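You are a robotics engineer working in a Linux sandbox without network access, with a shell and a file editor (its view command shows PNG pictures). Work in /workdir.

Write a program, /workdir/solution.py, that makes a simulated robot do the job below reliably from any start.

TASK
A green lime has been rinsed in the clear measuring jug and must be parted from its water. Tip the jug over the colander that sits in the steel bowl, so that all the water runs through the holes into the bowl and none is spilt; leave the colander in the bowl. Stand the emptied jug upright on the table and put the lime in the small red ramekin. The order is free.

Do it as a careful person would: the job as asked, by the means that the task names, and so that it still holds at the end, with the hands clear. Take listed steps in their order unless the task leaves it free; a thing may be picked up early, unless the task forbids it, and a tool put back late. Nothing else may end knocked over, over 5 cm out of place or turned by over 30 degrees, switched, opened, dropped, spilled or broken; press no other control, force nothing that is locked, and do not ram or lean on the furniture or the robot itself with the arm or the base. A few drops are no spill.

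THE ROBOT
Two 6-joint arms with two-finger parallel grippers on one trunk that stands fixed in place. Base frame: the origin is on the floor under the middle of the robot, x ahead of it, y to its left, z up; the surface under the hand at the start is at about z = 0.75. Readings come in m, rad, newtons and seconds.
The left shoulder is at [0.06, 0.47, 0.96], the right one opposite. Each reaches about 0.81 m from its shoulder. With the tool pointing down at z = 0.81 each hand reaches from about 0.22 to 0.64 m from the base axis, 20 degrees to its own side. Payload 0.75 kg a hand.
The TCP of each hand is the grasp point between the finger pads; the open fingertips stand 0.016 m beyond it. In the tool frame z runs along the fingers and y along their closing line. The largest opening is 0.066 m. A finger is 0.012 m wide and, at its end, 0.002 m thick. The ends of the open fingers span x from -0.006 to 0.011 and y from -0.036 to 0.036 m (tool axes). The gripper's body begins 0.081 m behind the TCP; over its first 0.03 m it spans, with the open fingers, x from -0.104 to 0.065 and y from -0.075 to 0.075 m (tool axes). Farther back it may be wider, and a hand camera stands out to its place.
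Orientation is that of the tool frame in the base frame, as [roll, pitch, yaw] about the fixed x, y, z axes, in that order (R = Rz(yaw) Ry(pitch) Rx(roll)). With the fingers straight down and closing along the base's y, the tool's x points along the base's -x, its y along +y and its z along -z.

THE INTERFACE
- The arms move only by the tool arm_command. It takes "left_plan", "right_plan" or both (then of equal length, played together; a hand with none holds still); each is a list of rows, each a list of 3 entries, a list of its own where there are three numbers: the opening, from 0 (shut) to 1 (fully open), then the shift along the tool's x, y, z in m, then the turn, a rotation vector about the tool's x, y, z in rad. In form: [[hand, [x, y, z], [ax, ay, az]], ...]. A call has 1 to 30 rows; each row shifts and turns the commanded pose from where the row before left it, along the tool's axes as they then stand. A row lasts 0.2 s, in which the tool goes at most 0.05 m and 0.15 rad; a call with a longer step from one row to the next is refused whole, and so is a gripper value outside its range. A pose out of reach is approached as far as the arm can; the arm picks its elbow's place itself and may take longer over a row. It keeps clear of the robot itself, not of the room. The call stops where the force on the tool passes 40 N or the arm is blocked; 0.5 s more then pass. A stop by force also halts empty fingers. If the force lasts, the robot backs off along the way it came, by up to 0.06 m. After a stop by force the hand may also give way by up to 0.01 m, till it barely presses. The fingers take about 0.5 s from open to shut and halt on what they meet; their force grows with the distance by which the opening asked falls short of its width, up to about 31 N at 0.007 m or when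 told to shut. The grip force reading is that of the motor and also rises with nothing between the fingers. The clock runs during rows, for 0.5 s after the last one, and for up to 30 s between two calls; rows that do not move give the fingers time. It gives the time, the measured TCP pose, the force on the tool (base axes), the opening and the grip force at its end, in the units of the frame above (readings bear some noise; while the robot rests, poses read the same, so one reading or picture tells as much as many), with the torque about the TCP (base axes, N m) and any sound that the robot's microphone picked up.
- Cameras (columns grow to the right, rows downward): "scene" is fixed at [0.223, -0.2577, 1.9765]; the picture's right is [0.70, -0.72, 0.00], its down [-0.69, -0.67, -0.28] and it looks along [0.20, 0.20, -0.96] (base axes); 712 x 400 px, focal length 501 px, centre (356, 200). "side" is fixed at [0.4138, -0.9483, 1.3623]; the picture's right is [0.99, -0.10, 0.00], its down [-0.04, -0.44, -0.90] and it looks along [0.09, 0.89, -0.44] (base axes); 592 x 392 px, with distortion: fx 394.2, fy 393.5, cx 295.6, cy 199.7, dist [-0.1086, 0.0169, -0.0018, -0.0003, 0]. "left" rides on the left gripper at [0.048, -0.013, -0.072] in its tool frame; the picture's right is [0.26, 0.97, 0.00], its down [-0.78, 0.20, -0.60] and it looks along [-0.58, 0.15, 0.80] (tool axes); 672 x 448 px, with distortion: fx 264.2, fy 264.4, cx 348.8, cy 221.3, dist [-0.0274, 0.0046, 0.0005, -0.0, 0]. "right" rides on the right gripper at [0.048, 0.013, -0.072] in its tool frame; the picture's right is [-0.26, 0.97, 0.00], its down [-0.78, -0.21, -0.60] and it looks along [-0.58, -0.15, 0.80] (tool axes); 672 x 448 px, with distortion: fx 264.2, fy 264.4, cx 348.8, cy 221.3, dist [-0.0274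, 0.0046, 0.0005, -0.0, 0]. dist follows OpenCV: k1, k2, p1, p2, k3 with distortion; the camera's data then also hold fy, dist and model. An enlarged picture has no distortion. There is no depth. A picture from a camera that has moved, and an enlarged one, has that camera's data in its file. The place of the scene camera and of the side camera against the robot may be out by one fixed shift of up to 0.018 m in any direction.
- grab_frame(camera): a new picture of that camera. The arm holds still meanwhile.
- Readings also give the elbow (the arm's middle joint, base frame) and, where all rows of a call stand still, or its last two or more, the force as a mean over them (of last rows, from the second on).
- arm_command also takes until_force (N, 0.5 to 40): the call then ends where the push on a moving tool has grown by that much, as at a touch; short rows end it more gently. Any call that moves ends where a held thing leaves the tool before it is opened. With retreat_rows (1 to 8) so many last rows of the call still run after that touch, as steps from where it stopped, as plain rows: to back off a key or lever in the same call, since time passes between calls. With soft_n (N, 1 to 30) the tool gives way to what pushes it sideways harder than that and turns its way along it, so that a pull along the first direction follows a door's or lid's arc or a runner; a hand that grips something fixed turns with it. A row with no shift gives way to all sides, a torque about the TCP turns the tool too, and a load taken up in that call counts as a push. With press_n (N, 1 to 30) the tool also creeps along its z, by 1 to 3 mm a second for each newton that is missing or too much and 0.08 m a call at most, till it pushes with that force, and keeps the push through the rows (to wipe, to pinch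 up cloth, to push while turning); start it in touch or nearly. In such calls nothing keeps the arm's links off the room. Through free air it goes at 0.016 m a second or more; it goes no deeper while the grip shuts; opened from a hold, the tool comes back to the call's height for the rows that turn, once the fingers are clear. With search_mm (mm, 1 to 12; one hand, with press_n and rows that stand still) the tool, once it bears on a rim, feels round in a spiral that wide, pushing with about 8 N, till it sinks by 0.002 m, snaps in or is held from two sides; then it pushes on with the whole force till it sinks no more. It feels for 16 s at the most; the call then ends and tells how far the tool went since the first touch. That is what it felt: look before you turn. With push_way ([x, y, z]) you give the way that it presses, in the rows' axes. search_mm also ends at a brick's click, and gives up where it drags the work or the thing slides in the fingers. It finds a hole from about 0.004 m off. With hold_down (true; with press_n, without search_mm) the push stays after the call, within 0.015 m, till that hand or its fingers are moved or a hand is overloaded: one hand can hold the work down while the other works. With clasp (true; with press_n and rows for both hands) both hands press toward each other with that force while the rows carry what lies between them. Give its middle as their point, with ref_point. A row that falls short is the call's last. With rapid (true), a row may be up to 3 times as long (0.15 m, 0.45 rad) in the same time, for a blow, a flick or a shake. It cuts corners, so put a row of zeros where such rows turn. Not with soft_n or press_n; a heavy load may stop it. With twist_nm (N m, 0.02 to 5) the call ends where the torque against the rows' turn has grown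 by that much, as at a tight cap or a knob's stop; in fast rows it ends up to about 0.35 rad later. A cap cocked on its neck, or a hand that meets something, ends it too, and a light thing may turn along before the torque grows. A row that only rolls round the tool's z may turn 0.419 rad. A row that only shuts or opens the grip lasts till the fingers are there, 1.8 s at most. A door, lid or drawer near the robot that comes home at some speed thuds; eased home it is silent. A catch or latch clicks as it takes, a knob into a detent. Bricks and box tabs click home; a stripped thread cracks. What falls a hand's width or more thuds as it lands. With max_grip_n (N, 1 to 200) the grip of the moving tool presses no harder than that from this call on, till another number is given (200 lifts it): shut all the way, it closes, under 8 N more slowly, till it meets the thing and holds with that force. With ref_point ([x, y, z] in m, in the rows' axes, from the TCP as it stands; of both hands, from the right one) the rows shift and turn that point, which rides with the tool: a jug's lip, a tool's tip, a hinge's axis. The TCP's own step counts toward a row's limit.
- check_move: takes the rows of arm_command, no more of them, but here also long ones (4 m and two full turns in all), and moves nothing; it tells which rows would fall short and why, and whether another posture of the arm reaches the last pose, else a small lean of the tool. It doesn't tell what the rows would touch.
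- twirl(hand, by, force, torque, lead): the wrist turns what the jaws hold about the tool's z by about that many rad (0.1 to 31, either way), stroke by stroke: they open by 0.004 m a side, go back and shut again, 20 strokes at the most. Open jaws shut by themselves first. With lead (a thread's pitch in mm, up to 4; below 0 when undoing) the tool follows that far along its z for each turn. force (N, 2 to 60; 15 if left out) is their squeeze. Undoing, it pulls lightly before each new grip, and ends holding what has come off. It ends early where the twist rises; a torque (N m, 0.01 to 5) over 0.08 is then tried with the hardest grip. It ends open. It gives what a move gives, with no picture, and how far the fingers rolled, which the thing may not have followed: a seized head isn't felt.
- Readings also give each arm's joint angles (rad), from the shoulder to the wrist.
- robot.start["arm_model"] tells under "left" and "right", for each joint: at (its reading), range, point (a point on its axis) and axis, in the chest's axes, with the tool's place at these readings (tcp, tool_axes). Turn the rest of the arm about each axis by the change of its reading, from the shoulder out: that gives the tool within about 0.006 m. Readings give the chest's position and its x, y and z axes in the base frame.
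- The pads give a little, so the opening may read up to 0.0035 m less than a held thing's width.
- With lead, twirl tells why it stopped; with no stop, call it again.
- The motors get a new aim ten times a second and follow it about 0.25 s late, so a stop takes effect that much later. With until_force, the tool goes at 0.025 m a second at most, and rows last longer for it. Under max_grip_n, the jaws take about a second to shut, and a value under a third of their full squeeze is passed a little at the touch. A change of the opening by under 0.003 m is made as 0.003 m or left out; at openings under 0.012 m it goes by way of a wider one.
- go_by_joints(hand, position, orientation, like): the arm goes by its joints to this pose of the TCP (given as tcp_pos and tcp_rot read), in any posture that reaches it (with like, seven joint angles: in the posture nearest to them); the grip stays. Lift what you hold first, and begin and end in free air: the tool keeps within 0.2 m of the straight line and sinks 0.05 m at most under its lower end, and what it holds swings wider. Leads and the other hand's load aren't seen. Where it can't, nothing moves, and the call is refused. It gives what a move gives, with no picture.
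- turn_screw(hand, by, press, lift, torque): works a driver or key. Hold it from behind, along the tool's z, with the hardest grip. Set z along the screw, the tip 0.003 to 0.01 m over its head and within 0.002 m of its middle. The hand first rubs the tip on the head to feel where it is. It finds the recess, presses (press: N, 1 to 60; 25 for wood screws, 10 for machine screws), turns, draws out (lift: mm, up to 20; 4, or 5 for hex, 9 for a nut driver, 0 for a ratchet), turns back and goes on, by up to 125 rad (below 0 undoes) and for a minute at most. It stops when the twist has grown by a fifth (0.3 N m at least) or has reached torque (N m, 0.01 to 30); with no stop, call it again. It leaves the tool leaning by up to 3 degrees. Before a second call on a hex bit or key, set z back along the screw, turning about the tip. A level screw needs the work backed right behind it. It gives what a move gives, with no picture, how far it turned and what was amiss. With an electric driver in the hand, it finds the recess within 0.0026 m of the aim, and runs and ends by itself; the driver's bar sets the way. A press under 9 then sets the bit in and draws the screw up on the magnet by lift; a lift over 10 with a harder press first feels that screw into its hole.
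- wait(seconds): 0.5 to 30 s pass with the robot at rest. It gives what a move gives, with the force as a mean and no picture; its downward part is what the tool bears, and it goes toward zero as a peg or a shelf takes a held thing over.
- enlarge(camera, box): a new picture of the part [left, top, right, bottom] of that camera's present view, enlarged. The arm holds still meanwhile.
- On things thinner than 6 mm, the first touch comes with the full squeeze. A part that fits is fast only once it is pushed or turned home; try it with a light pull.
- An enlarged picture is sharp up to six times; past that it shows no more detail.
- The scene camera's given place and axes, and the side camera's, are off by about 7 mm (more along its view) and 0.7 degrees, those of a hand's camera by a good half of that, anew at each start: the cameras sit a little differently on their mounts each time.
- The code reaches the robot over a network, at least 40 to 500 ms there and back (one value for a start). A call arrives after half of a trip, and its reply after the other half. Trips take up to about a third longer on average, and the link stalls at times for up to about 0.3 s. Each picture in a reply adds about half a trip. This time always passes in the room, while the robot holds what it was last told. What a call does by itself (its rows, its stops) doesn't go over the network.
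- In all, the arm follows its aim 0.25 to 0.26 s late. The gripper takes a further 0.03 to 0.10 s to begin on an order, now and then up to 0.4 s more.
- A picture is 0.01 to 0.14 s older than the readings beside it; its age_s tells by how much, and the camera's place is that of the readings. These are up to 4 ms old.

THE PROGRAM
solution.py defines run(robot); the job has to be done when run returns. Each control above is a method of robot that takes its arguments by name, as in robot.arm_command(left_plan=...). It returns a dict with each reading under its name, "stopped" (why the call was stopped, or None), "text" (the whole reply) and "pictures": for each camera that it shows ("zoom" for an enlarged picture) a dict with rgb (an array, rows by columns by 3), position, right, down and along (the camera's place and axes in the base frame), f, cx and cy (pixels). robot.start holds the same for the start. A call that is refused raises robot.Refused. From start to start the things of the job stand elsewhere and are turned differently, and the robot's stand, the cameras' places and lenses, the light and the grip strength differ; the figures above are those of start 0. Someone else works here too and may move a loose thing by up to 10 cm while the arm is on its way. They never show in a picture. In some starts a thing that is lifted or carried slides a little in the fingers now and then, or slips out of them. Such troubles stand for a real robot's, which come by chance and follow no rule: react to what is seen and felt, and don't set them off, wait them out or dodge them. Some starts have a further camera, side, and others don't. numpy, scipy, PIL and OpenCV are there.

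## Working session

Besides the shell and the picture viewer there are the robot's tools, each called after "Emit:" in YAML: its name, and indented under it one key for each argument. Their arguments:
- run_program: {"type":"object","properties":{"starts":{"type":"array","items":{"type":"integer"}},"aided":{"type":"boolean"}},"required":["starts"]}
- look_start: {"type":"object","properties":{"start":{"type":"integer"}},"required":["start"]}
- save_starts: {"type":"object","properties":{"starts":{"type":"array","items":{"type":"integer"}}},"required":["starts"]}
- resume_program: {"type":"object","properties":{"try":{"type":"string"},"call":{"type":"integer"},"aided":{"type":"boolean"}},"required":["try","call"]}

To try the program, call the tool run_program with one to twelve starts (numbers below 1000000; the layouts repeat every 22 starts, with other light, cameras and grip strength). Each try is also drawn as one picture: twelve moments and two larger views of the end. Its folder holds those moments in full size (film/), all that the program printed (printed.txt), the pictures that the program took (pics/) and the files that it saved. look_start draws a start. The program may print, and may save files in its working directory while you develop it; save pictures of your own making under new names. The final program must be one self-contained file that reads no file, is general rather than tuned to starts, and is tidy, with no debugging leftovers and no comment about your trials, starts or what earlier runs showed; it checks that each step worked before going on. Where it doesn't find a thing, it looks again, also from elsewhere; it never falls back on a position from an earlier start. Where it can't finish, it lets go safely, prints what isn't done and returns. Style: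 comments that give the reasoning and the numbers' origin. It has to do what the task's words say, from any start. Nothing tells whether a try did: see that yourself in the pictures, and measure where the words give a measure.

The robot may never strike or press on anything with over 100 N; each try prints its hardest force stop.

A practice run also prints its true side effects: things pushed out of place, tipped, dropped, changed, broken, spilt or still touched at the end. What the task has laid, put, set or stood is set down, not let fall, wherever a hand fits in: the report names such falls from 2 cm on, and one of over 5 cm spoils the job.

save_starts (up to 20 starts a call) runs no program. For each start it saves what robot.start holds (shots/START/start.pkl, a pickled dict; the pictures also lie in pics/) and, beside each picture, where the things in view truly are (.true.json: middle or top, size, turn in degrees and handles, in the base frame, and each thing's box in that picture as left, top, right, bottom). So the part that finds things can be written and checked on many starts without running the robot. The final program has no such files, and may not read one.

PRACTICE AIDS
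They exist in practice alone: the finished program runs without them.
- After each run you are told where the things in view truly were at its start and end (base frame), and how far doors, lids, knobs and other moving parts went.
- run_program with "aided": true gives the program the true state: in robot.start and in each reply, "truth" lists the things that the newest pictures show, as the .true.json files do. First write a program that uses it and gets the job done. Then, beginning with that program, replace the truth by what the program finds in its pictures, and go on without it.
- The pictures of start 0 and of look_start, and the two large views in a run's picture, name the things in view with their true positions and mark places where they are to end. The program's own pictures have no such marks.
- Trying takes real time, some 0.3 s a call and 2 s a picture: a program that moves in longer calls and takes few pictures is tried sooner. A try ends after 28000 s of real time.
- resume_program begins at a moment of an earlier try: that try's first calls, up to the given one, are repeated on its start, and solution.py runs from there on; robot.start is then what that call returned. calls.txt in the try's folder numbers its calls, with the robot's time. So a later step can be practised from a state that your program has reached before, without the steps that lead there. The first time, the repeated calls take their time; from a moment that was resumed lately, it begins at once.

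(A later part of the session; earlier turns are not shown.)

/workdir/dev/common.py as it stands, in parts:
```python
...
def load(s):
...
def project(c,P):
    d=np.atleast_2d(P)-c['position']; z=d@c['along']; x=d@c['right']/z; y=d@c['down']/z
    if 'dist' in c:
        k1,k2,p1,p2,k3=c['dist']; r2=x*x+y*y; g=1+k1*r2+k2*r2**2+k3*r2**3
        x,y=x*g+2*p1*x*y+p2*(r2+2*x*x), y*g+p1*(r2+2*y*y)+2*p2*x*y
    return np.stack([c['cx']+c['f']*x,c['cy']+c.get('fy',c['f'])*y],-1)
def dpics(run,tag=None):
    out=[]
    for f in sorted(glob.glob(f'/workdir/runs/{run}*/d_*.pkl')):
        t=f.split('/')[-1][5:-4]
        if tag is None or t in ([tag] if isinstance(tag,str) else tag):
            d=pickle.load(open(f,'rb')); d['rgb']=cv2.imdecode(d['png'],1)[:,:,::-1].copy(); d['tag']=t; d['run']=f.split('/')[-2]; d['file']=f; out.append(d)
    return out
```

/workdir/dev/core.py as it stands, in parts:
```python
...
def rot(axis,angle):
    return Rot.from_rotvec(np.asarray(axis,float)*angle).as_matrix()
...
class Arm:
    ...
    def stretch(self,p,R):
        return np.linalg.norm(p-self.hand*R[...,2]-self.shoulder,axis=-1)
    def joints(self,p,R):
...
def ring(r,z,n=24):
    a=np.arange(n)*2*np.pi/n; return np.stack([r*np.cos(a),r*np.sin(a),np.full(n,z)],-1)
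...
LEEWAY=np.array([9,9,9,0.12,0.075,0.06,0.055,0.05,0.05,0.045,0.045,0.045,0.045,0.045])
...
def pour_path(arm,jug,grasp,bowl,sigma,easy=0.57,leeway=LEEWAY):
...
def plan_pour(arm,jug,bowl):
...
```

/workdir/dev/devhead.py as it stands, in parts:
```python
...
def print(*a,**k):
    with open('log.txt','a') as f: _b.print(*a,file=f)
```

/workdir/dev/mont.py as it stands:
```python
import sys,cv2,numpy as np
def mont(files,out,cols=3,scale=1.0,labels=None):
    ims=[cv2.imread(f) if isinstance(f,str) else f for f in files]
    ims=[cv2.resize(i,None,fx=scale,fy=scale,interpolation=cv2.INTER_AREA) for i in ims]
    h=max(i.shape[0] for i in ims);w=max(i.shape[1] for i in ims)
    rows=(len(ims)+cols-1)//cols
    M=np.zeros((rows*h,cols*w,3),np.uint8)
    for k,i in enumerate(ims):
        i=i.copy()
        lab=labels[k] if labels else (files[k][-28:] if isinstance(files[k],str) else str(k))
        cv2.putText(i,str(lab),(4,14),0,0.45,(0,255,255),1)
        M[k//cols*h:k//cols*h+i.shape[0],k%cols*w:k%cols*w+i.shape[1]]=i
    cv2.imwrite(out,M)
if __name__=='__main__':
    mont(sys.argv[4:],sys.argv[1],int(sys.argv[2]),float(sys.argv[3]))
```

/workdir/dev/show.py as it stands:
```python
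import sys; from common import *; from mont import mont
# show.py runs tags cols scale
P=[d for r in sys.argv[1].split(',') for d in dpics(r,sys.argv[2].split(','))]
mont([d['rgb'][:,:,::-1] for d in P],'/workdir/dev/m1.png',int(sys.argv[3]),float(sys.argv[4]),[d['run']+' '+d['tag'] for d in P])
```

View /workdir/dev/m1.png

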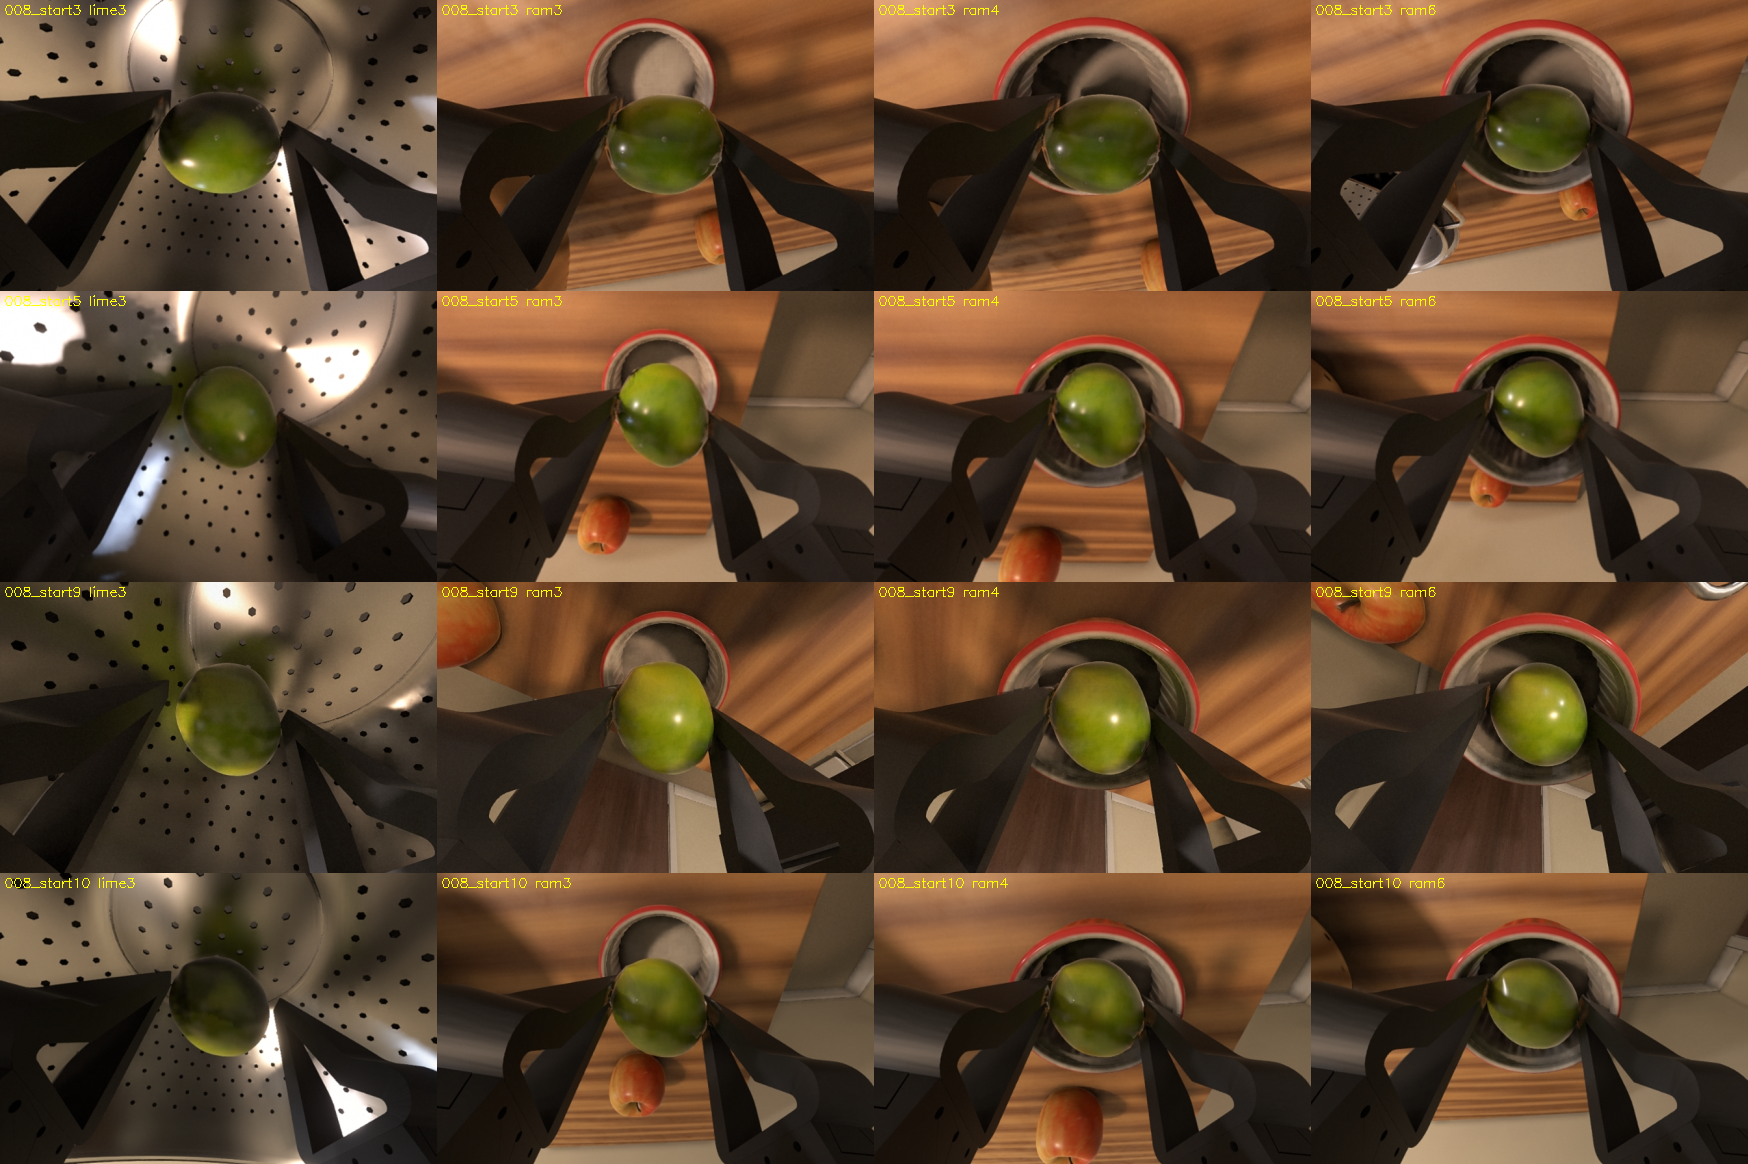

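```bash
cd /workdir/runs; f() { sed "s/, 'ramekin[^)]*)//; s/measuri/jug/" | cut -c1-200; }; sed -n '/PIC jug3/,/PIC released/p' 008_start4/log.txt | grep -v "TEXT stopped" | f | head -24; for s in 6 7 9; do echo == $s; grep -B1 -A1 "TEXT stopped" 008_start$s/log.txt | f | cut -c1-150; done; echo == 11; grep -E "PIC (jug4|pour|back|released|col1|lime)" 008_start11/log.txt | f; for s in 1 2 3 5 6 7 8 9 10 11; do echo -n "$s: "; grep -E "PIC (jug4|pour45|pour120|back)" 008_start$s/log.txt | sed "s/.*'measuri': (\[[^]]*\], \([^)]*\)).*/\1/" | tr '\n' '|'; echo; done
```

```text
PIC jug3 {'jug': ([0.38, -0.189, 0.822], 90.0, 0), 'lime': ([0.38, -0.204, 0.777], 90.0, 0), 'colande': ([0.42, 0.076, 0.824], 90.0, 0)}
grip 0.0 0.004 33.2 None
t=19.7 r p=[ 0.3438 -0.1578  0.9048] e=[-0.4 -2.5  0.2] [-0.5  0.2 -0. ] drift=[ 3. -1.  2.] D=0.359 s=[-1. -1.] |F|=12 Fz=-12.3 w=0.0036 q=[-0.13  0.54  0.26]
PIC jug4 {'jug': ([0.376, -0.184, 0.828], 89.0, 6), 'lime': ([0.38, -0.203, 0.783], 82.0, 29), 'colande': ([0.42, 0.076, 0.824], 90.0, 0)}
t=21.9 r p=[ 0.345  -0.1606  1.0347] e=[-1.6  0.3  2.3] [ 0.2 -0.5  0.3] drift=[ 2. -1.  4.] D=0.424 s=[-1. -1.] |F|=14 Fz=-13.7 w=0.0036 q=[-0.08  0.99  0.19]
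PIC zbowl2 {'jug': ([0.375, -0.187, 0.958], 90.0, 7), 'lime': ([0.38, -0.194, 0.913], 59.0, 37), 'colande': ([0.42, 0.076, 0.824], 90.0, 0)}
t=26.4 r p=[0.3533 0.1416 1.0657] e=[-2.2  0.2  9.5] [ 1.3  0.4 -0.2] drift=[-0. -1. 11.] D=0.570 s=[ 1. -1.] |F|=20 Fz=-5.5 w=0.0036 q=[0.47 0.77 0.37]
PIC pour45 {'jug': ([0.364, 0.169, 0.99], 80.0, 46), 'lime': ([0.356, 0.171, 0.937], 16.0, 27), 'colande': ([0.42, 0.076, 0.824], 90.0, 0)}
PIC zpour45 {'jug': ([0.364, 0.169, 0.99], 80.0, 46), 'lime': ([0.35, 0.168, 0.94], 18.0, 24), 'colande': ([0.42, 0.076, 0.824], 90.0, 0)}
t=31.1 r p=[0.4104 0.1439 1.027 ] e=[ 0.4 -2.1  5.3] [0.7 0.1 0.1] drift=[ 0. -2. 16.] D=0.541 s=[1. 1.] |F|=6 Fz=3.5 w=0.0034 q=[ 1.97  0.71 -0.81]
   TEXT heard: thud
t=36.1 r p=[0.4376 0.0719 1.0556] e=[ 1.7 -2.1 -0.6] [-0.  -0.2 -0.2] drift=[ 1. -4. 15.] D=0.518 s=[1. 1.] |F|=7 Fz=1.8 w=0.0034 q=[ 2.61  1.3  -1.02]
PIC pour120 {'jug': ([0.441, 0.149, 1.066], -30.0, 120), 'lime': ([0.411, 0.115, 0.806], 158.0, 119), 'colande': ([0.42, 0.076, 0.824], 90.0, 1)}
PIC zpour120 {'jug': ([0.441, 0.149, 1.065], -30.0, 120), 'lime': ([0.411, 0.115, 0.806], 158.0, 119), 'colande': ([0.42, 0.076, 0.824], 90.0, 1)}
t=47.3 r p=[ 0.3426 -0.1639  1.0561] e=[ 0.8  3.6 -9.1] [-1.5  0.2  0.1] drift=[ 2. -1.  8.] D=0.430 s=[-1.  1.] |F|=16 Fz=2.7 w=0.0023 q=[-0.06  1.02  0.18]
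PIC back {'jug': ([0.371, -0.185, 0.971], 96.0, 8), 'lime': ([0.411, 0.115, 0.806], 158.0, 119), 'colande': ([0.42, 0.076, 0.824], 90.0, 1)}
t=49.9 r p=[ 0.3417 -0.1593  0.9061] e=[  1.7  -1.  -11.1] [-0.8  1.  -0.6] drift=[ 3. -2. -1.] D=0.356 s=[1. 1.] |F|=11 Fz=10.6 w=0.0027 q=[-0.14  0.52  0.27]
t=51.0 r p=[ 0.3449 -0.1574  0.9017] e=[-1.5 -2.9 -6.7] [-0.8  0.4 -0.2] drift=[ 2. -4. -6.] D=0.356 s=[ 1. -1.] |F|=19 Fz=12.4 w=0.0029 q=[-0.13  0.52  0.26]
t=52.2 r p=[ 0.3455 -0.1562  0.9016] e=[-2.1 -4.1 -6.6] [-1.2  0.9  0. ] drift=[  0.  -8. -12.] D=0.356 s=[1. 1.] |F|=25 Fz=24.5 w=0.0029 q=[-0.14  0.51  0.28]
t=53.3 r p=[ 0.3453 -0.1568  0.9014] e=[-1.9 -3.5 -6.4] [-1.1  0.8 -0.1] drift=[ -1. -10. -17.] D=0.356 s=[1. 1.] |F|=25 Fz=24.7 w=0.0029 q=[-0.14  0.51  0.27]
t=54.4 r p=[ 0.3454 -0.157   0.9014] e=[-2.  -3.3 -6.4] [-1.1  0.8 -0.1] drift=[ -3. -13. -22.] D=0.356 s=[1. 1.] |F|=30 Fz=29.6 w=0.0029 q=[-0.14  0.51  0.27]
t=60.9 r p=[ 0.3471 -0.1559  0.9007] e=[ -3.7  -4.4 -15.7] [-1.4  1.6 -0.6] drift=[ -3. -13. -22.] D=0.353 s=[1. 1.] |F|=41 Fz=37.9 w=0.003 q=[-0.15  0.49  0.27]
t=68.8 r p=[ 0.3483 -0.1565  0.8944] e=[ -4.9  -3.8 -16.4] [-1.1  1.8 -0.7] drift=[ -3. -13. -22.] D=0.351 s=[1. 1.] |F|=39 Fz=37.4 w=0.003 q=[-0.16  0.47  0.28]
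t=75.5 r p=[ 0.3485 -0.1567  0.8864] e=[ -5.1  -3.6 -14.4] [-1.   1.8 -0.7] drift=[ -3. -13. -22.] D=0.349 s=[1. 1.] |F|=38 Fz=37.0 w=0.003 q=[-0.18  0.45  0.29]
== 6
PIC zpour120 {'jug': ([0.498, 0.161, 1.053], -24.0, 119), 'lime': ([0.545, 0.089, 0.805], -101.0, 129), 'colande': ([0.522, 0.08, 0.824], 90.0, 0)}
   TEXT stopped in row 3 (right hand): the force on the tool passed its limit at 40 N (the readings are from after the stop); the commanded pose is no
t=53.9 r p=[ 0.4327 -0.1707  1.0578] e=[  2.    2.6 -10.8] [-2.7  0.3  0.6] drift=[-1. -1.  5.] D=0.483 s=[-1.  1.] |F|=19 Fz=2.6 w=0.0029 q=[ 0.21  1
== 7
PIC zpour120 {'jug': ([0.404, 0.216, 1.067], -26.0, 120), 'lime': ([0.446, 0.192, 0.809], -155.0, 51), 'colande': ([0.42, 0.155, 0.824], 90.0, 0)}
   TEXT stopped in row 3 (right hand): the force on the tool passed its limit at 40 N (the readings are from after the stop); the commanded pose is no
   TEXT stopped in row 3 (right hand): the force on the tool passed its limit at 40 N (the readings are from after the stop); the commanded pose is no
t=47.1 r p=[ 0.3304 -0.094   1.0516] e=[ 2.3  0.9 -4.6] [-1.5 -0.2  0.8] drift=[ 2. -2.  5.] D=0.466 s=[-1.  1.] |F|=19 Fz=2.1 w=0.0026 q=[ 0.03  1.03
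== 9
PIC zpour120 {'jug': ([0.413, 0.216, 1.071], -17.0, 123), 'lime': ([0.432, 0.112, 0.808], -18.0, 59), 'colande': ([0.42, 0.149, 0.824], 90.0, 1)}
   TEXT stopped in row 3 (right hand): the force on the tool passed its limit at 40 N (the readings are from after the stop); the commanded pose is no
t=48.1 r p=[ 0.3306 -0.104   1.063 ] e=[  2.1   4.9 -16. ] [-2.7 -0.9 -0.1] drift=[-0.  0.  8.] D=0.462 s=[-1.  1.] |F|=19 Fz=2.2 w=0.0026 q=[ 0.08  1
== 11
PIC jug4 {'jug': ([0.538, -0.186, 0.839], 86.0, 5), 'lime': ([0.547, -0.202, 0.792], 80.0, 32), 'colande': ([0.581, 0.08, 0.824], 90.0, 0)}
PIC pour45 {'jug': ([0.493, 0.144, 1.007], 81.0, 46), 'lime': ([0.495, 0.151, 0.957], 74.0, 36), 'colande': ([0.581, 0.08, 0.824], 90.0, 0)}
PIC pour120 {'jug': ([0.577, 0.108, 1.07], -24.0, 120), 'lime': ([0.616, 0.103, 0.805], -8.0, 120), 'colande': ([0.581, 0.08, 0.824], 90.0, 1)}
PIC back {'jug': ([0.539, -0.182, 1.006], 90.0, 7), 'lime': ([0.616, 0.103, 0.805], -8.0, 120), 'colande': ([0.581, 0.08, 0.824], 90.0, 1)}
PIC released {'jug': ([0.55, -0.184, 0.822], 95.0, 0), 'lime': ([0.616, 0.103, 0.805], -8.0, 120), 'colande': ([0.581, 0.08, 0.824], 90.0, 1)}
PIC col1 {'jug': ([0.55, -0.184, 0.822], 95.0, 0), 'lime': ([0.616, 0.103, 0.805], -8.0, 120), 'colande': ([0.581, 0.08, 0.824], 90.0, 1)}
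PIC lime1 {'jug': ([0.55, -0.184, 0.822], 95.0, 0), 'lime': ([0.616, 0.103, 0.805], -8.0, 120), 'colande': ([0.581, 0.08, 0.824], 90.0, 1)}
PIC lime2 {'jug': ([0.55, -0.184, 0.822], 95.0, 0), 'lime': ([0.616, 0.103, 0.805], -8.0, 120), 'colande': ([0.581, 0.08, 0.824], 90.0, 1)}
PIC lime3 {'jug': ([0.55, -0.184, 0.822], 95.0, 0), 'lime': ([0.621, 0.11, 0.805], -11.0, 117), 'colande': ([0.585, 0.088, 0.826], 88.0, 3)}
PIC lime5 {'jug': ([0.55, -0.184, 0.822], 95.0, 0), 'lime': ([0.609, 0.12, 0.909], -10.0, 118), 'colande': ([0.583, 0.086, 0.824], 88.0, 1)}
1: 86.0, 6|78.0, 46|-32.0, 122|91.0, 5|
2: 90.0, 1|76.0, 42|-27.0, 121|90.0, 2|
3: 83.0, 1|64.0, 45|-33.0, 119|86.0, 4|
5: 87.0, 3|66.0, 46|-29.0, 120|87.0, 3|
6: 89.0, 1|70.0, 45|-24.0, 119|87.0, 3|
7: 93.0, 1|86.0, 45|-26.0, 120|93.0, 6|
8: 85.0, 6|73.0, 51|-17.0, 126|82.0, 9|
9: 82.0, 5|73.0, 50|-17.0, 123|85.0, 9|
10: 88.0, 4|80.0, 46|-18.0, 124|87.0, 4|
11: 86.0, 5|81.0, 46|-24.0, 120|90.0, 7|
```

```bash
cd /workdir/dev; python3 show.py 008_start4,008_start8,008_start9 jug3,jug4,pour45,back 4 0.65
```

```text
(no output)
```

View /workdir/dev/m1.png

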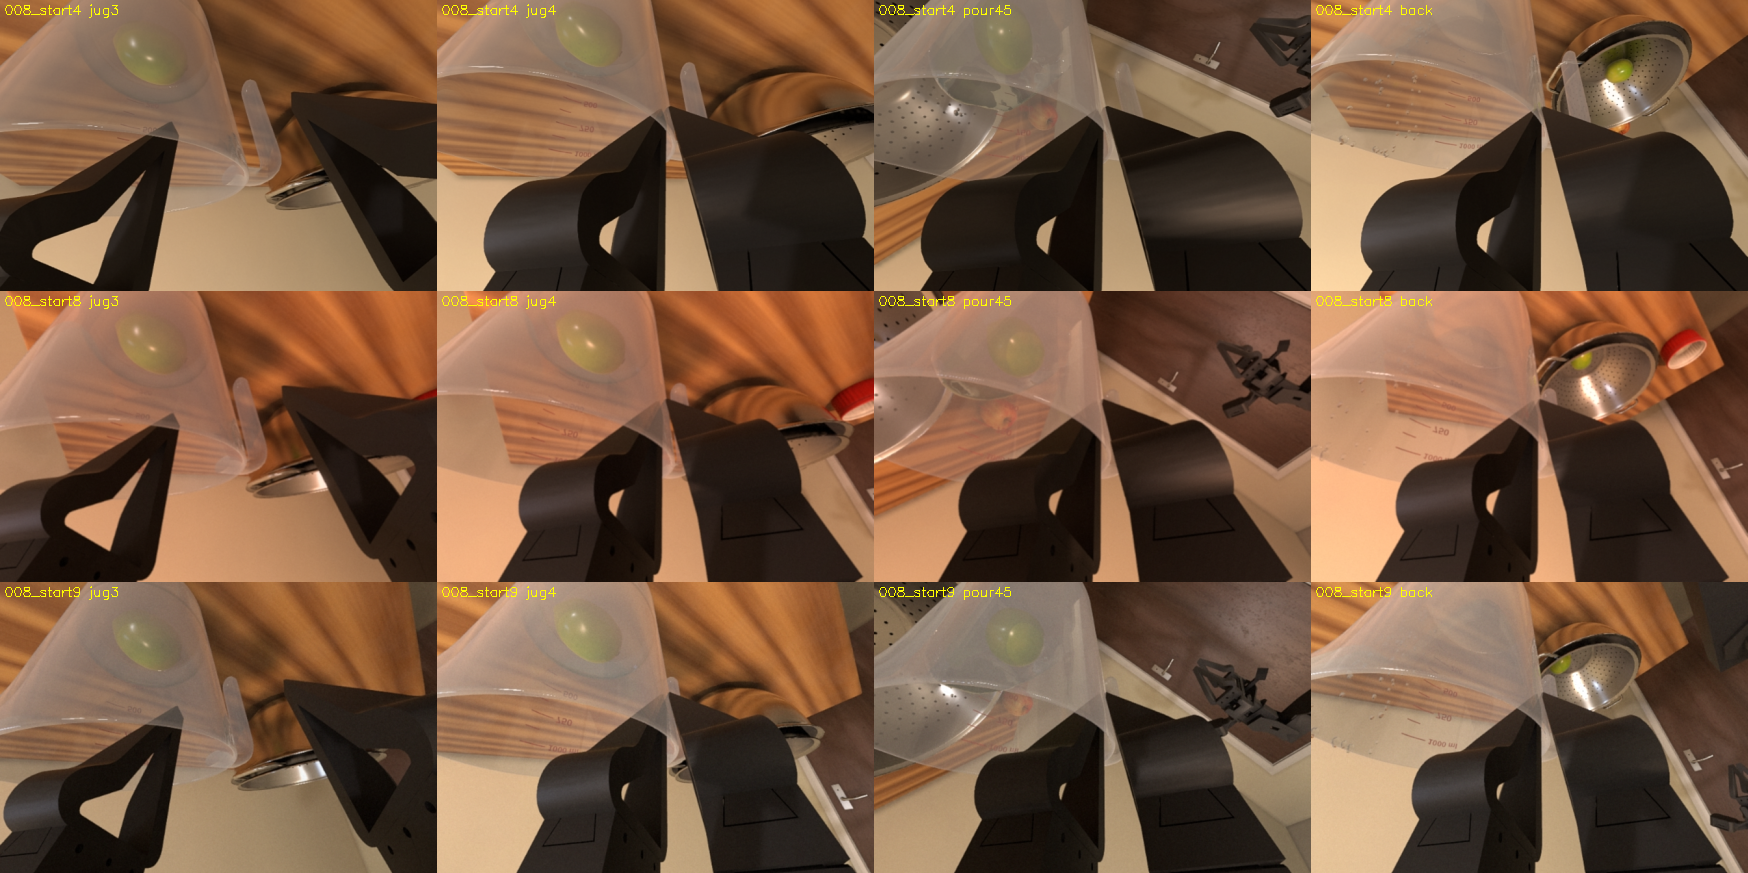

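```bash
cd /workdir/dev; grep -n "stop\|force" ../runs/008_start7/calls.txt | cut -c1-200 | head; sed -n 22,34p ../runs/008_start7/calls.txt | cut -c1-140; cat > t7.py <<'E'
from core import *
from common import *
np.set_printoptions(precision=3,suppress=True,linewidth=200)
for s in (7,6,0):
    d,T,B=load(s);A=Arm(None,'right',d)
    J=np.array(T['measuring jug']['centre'])+[0,-0.015,0];J[2]=JUG_TOP;jug=(J,rot(Z,-np.pi/2))
    C=np.array(T['steel mixing bowl']['centre'])
    g,sig=plan_pour(A,jug,C)
    for easy,lee in((0.57,LEEWAY),(0.53,np.array([9,9,9,9,9,.2,.15,.1,.08,.06,.05,.045,.045,.045]))):
        p,R,lz,off=pour_path(A,jug,g,C,sig,easy,lee);q=A.joints(p,R)
        print('D',A.stretch(p,R));print('sh',q[:,1]);print('el',q[:,2]);print('off',np.linalg.norm(off,axis=1))
E
python3 t7.py
cat > t8.py <<'E'
from core import *
from common import *
from scipy import ndimage as ni, optimize as so
import sys
acc=[]
for run in ('007','008_start1/../008_start1','008_start2','008_start3','008_start5','008_start6','008_start7','008_start9','008_start10'):
    c=dpics(run.split('/')[-1],'zbowl')[0]; C=np.array(c['truth']['steel mixing bowl']['centre'])
    v=C-c['position']; ang=np.degrees(np.arctan2(np.hypot(v[0],v[1]),-v[2])); print(c['run'],round(ang,1),c['f'])
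E
python3 t8.py
```

```text
22 30.4 s arm_command
23 35.3 s arm_command
24 37.9 s wait
25 38.0 s grab_frame
26 38.2 s enlarge
27 39.5 s arm_command
28 40.7 s arm_command
29 47.1 s arm_command
30 47.3 s grab_frame
31 49.6 s arm_command
32 50.6 s arm_command
33 51.7 s arm_command
34 52.7 s arm_command
pour plan 0.014358460765483536 (56, 65, 125, np.float64(0.5700000000000001))
D [0.46  0.536 0.57  0.57  0.57  0.57  0.57  0.57  0.57  0.57  0.57  0.57  0.57  0.57 ]
sh [-1.296 -0.99  -0.787 -0.716 -0.651 -0.6   -0.544 -0.484 -0.421 -0.382 -0.346 -0.319 -0.314 -0.31 ]
el [1.417 0.968 0.691 0.691 0.691 0.691 0.691 0.691 0.691 0.691 0.691 0.691 0.691 0.691]
off [0.354 0.228 0.141 0.098 0.072 0.057 0.044 0.034 0.029 0.027 0.027 0.027 0.027 0.027]
D [0.46  0.53  0.53  0.53  0.53  0.53  0.53  0.53  0.53  0.53  0.531 0.534 0.533 0.534]
sh [-1.296 -1.018 -0.981 -0.904 -0.834 -0.778 -0.717 -0.653 -0.585 -0.543 -0.501 -0.462 -0.459 -0.454]
el [1.417 1.011 1.011 1.011 1.011 1.011 1.011 1.011 1.011 1.011 1.004 0.985 0.988 0.986]
off [0.354 0.234 0.184 0.141 0.113 0.095 0.08  0.068 0.059 0.054 0.05  0.045 0.045 0.045]
pour plan 0.013959609914527072 (56, 65, 125, np.float64(0.5700000000000001))
D [0.477 0.548 0.57  0.57  0.57  0.57  0.57  0.57  0.57  0.57  0.57  0.57  0.57  0.57 ]
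sh [-1.228 -0.934 -0.787 -0.716 -0.651 -0.6   -0.544 -0.484 -0.421 -0.382 -0.346 -0.319 -0.314 -0.31 ]
el [1.328 0.879 0.691 0.691 0.691 0.691 0.691 0.691 0.691 0.691 0.691 0.691 0.691 0.691]
off [0.354 0.227 0.141 0.095 0.07  0.054 0.041 0.033 0.028 0.027 0.027 0.027 0.027 0.027]
D [0.477 0.53  0.53  0.53  0.53  0.53  0.53  0.53  0.53  0.53  0.53  0.532 0.531 0.532]
sh [-1.228 -1.018 -0.981 -0.904 -0.834 -0.778 -0.717 -0.653 -0.585 -0.543 -0.505 -0.469 -0.466 -0.461]
el [1.328 1.011 1.011 1.011 1.011 1.011 1.011 1.011 1.011 1.011 1.011 0.999 1.003 1.   ]
off [0.354 0.243 0.184 0.138 0.11  0.093 0.078 0.066 0.057 0.052 0.049 0.045 0.045 0.045]
pour plan 0.012225264631092445 (40, 65, 125, np.float64(0.5700000000000001))
D [0.431 0.509 0.57  0.57  0.57  0.57  0.57  0.563 0.55  0.541 0.535 0.53  0.528 0.527]
sh [-1.413 -1.125 -0.814 -0.753 -0.694 -0.645 -0.59  -0.567 -0.562 -0.555 -0.541 -0.512 -0.486 -0.484]
el [1.561 1.147 0.691 0.691 0.691 0.691 0.691 0.758 0.867 0.933 0.98  1.013 1.027 1.034]
off [0.354 0.227 0.11  0.065 0.039 0.027 0.026 0.03  0.03  0.03  0.03  0.03  0.03  0.03 ]
D [0.431 0.509 0.53  0.53  0.53  0.53  0.53  0.53  0.53  0.53  0.53  0.53  0.528 0.527]
sh [-1.413 -1.125 -1.011 -0.945 -0.88  -0.827 -0.768 -0.705 -0.638 -0.596 -0.557 -0.512 -0.486 -0.484]
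el [1.561 1.147 1.011 1.011 1.011 1.011 1.011 1.011 1.011 1.011 1.011 1.013 1.027 1.034]
off [0.354 0.227 0.153 0.108 0.078 0.059 0.043 0.032 0.027 0.027 0.028 0.03  0.03  0.03 ]
007_start0 18.8 1229.3
008_start1 13.1 1272.4
008_start2 13.5 1226.5
008_start3 10.8 1227.2
008_start5 13.2 1202.9
008_start6 16.7 1225.7
008_start7 19.8 1264.6
008_start9 11.0 1234.9
008_start10 12.4 1271.9
```

```bash
cd /workdir/dev; cat > t8.py <<'E'
from core import *
from common import *
from scipy import ndimage as ni, optimize as so
from mont import mont
ims=[]
for run in ('007','008_start7','008_start6'):
    c=dpics(run,'zbowl')[0]; C=np.array(c['truth']['steel mixing bowl']['centre'])
    im=c['rgb'].astype(np.float32); g=np.log(im.sum(2)+10); ch=ni.gaussian_filter(np.log((im[...,2]+5)/(im[...,0]+5)),1)
    def S(F,uv): return ni.map_coordinates(F,[uv[:,1],uv[:,0]],order=1)
    dog=ni.gaussian_filter(g,2.0)-ni.gaussian_filter(g,0.7)
    def cost(x,r=0.13): 
        o=np.array([x[0],x[1],0.875]); return -(S(ch,project(c,o+ring(x[2]-0.002,0,90)))-S(ch,project(c,o+ring(x[2]+0.002,0,90)))).mean()
    best=min(([C[0]+a,C[1]+b,0.129] for a in np.arange(-.04,.04,.003) for b in np.arange(-.04,.04,.003)),key=cost)
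    x=so.minimize(cost,best,method='Nelder-Mead',options=dict(xatol=1e-5,initial_simplex=best+np.vstack([np.zeros(3),np.eye(3)*0.002]))).x; print(run,x,x[:2]-C[:2])
    rs=np.arange(0.0,0.135,0.0005); zs=np.arange(0.76,0.9,0.001)
    H=np.array([[S(dog,project(c,np.array([x[0],x[1],z])+ring(r,0,400))).mean() for r in rs] for z in zs])
    pk=(H==ni.maximum_filter(H,(15,7)))&(H>0.25*np.percentile(H,99.9))
    print([(round(rs[j],4),round(zs[i],3),round(H[i,j],3)) for j,i in zip(*np.nonzero(pk.T))])
    ims.append(cv2.resize(np.clip(128+H[::-1]*2500,0,255).astype(np.uint8),None,fx=2,fy=4)[...,None].repeat(3,2))
mont(ims,'m1.png',3,1)
E
python3 t8.py | sed 's/np.float[0-9]*//g'
```

```text
007 [0.41930109 0.09659888 0.13149504] [-0.00069891  0.00959888]
[((0.0), (0.782), (0.695)), ((0.0), (0.854), (0.444)), ((0.0065), (0.82), (0.059)), ((0.0075), (0.76), (0.083)), ((0.0075), (0.804), (0.085)), ((0.0075), (0.875), (0.061)), ((0.0085), (0.831), (0.061)), ((0.013), (0.782), (0.091)), ((0.0265), (0.782), (0.087)), ((0.0395), (0.782), (0.084)), ((0.0655), (0.789), (0.1)), ((0.074), (0.798), (0.074)), ((0.083), (0.807), (0.072)), ((0.098), (0.826), (0.058)), ((0.1125), (0.884), (0.117)), ((0.121), (0.864), (0.082)), ((0.1225), (0.887), (0.231)), ((0.129), (0.875), (0.089))]
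008_start7 [0.43763302 0.13722204 0.12830488] [ 0.01763302 -0.01777796]
[((0.0), (0.783), (1.948)), ((0.0015), (0.89), (0.259)), ((0.0025), (0.855), (0.163)), ((0.0065), (0.871), (0.145)), ((0.007), (0.803), (0.169)), ((0.0075), (0.76), (0.179)), ((0.013), (0.782), (0.229)), ((0.0255), (0.782), (0.233)), ((0.0385), (0.782), (0.242)), ((0.0645), (0.789), (0.257)), ((0.073), (0.798), (0.221)), ((0.0815), (0.807), (0.196)), ((0.0895), (0.816), (0.152)), ((0.096), (0.827), (0.126)), ((0.111), (0.885), (0.151)), ((0.12), (0.888), (0.318)), ((0.127), (0.877), (0.15)), ((0.129), (0.872), (0.131))]
008_start6 [0.52847857 0.06398595 0.12996089] [ 0.00647857 -0.01601405]
[((0.0), (0.782), (1.099)), ((0.0025), (0.899), (0.181)), ((0.003), (0.822), (0.127)), ((0.0065), (0.803), (0.11)), ((0.008), (0.847), (0.152)), ((0.008), (0.88), (0.122)), ((0.0095), (0.764), (0.092)), ((0.0105), (0.835), (0.104)), ((0.013), (0.779), (0.178)), ((0.0145), (0.82), (0.088)), ((0.025), (0.827), (0.087)), ((0.026), (0.779), (0.195)), ((0.039), (0.779), (0.184)), ((0.065), (0.787), (0.213)), ((0.074), (0.796), (0.187)), ((0.0825), (0.805), (0.179)), ((0.0905), (0.815), (0.142)), ((0.0975), (0.825), (0.113)), ((0.103), (0.836), (0.104)), ((0.104), (0.777), (0.081)), ((0.106), (0.85), (0.081)), ((0.108), (0.796), (0.081)), ((0.1115), (0.813), (0.08)), ((0.1125), (0.884), (0.181)), ((0.114), (0.828), (0.08)), ((0.1205), (0.861), (0.135)), ((0.1215), (0.887), (0.376)), ((0.129), (0.876), (0.169))]
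```

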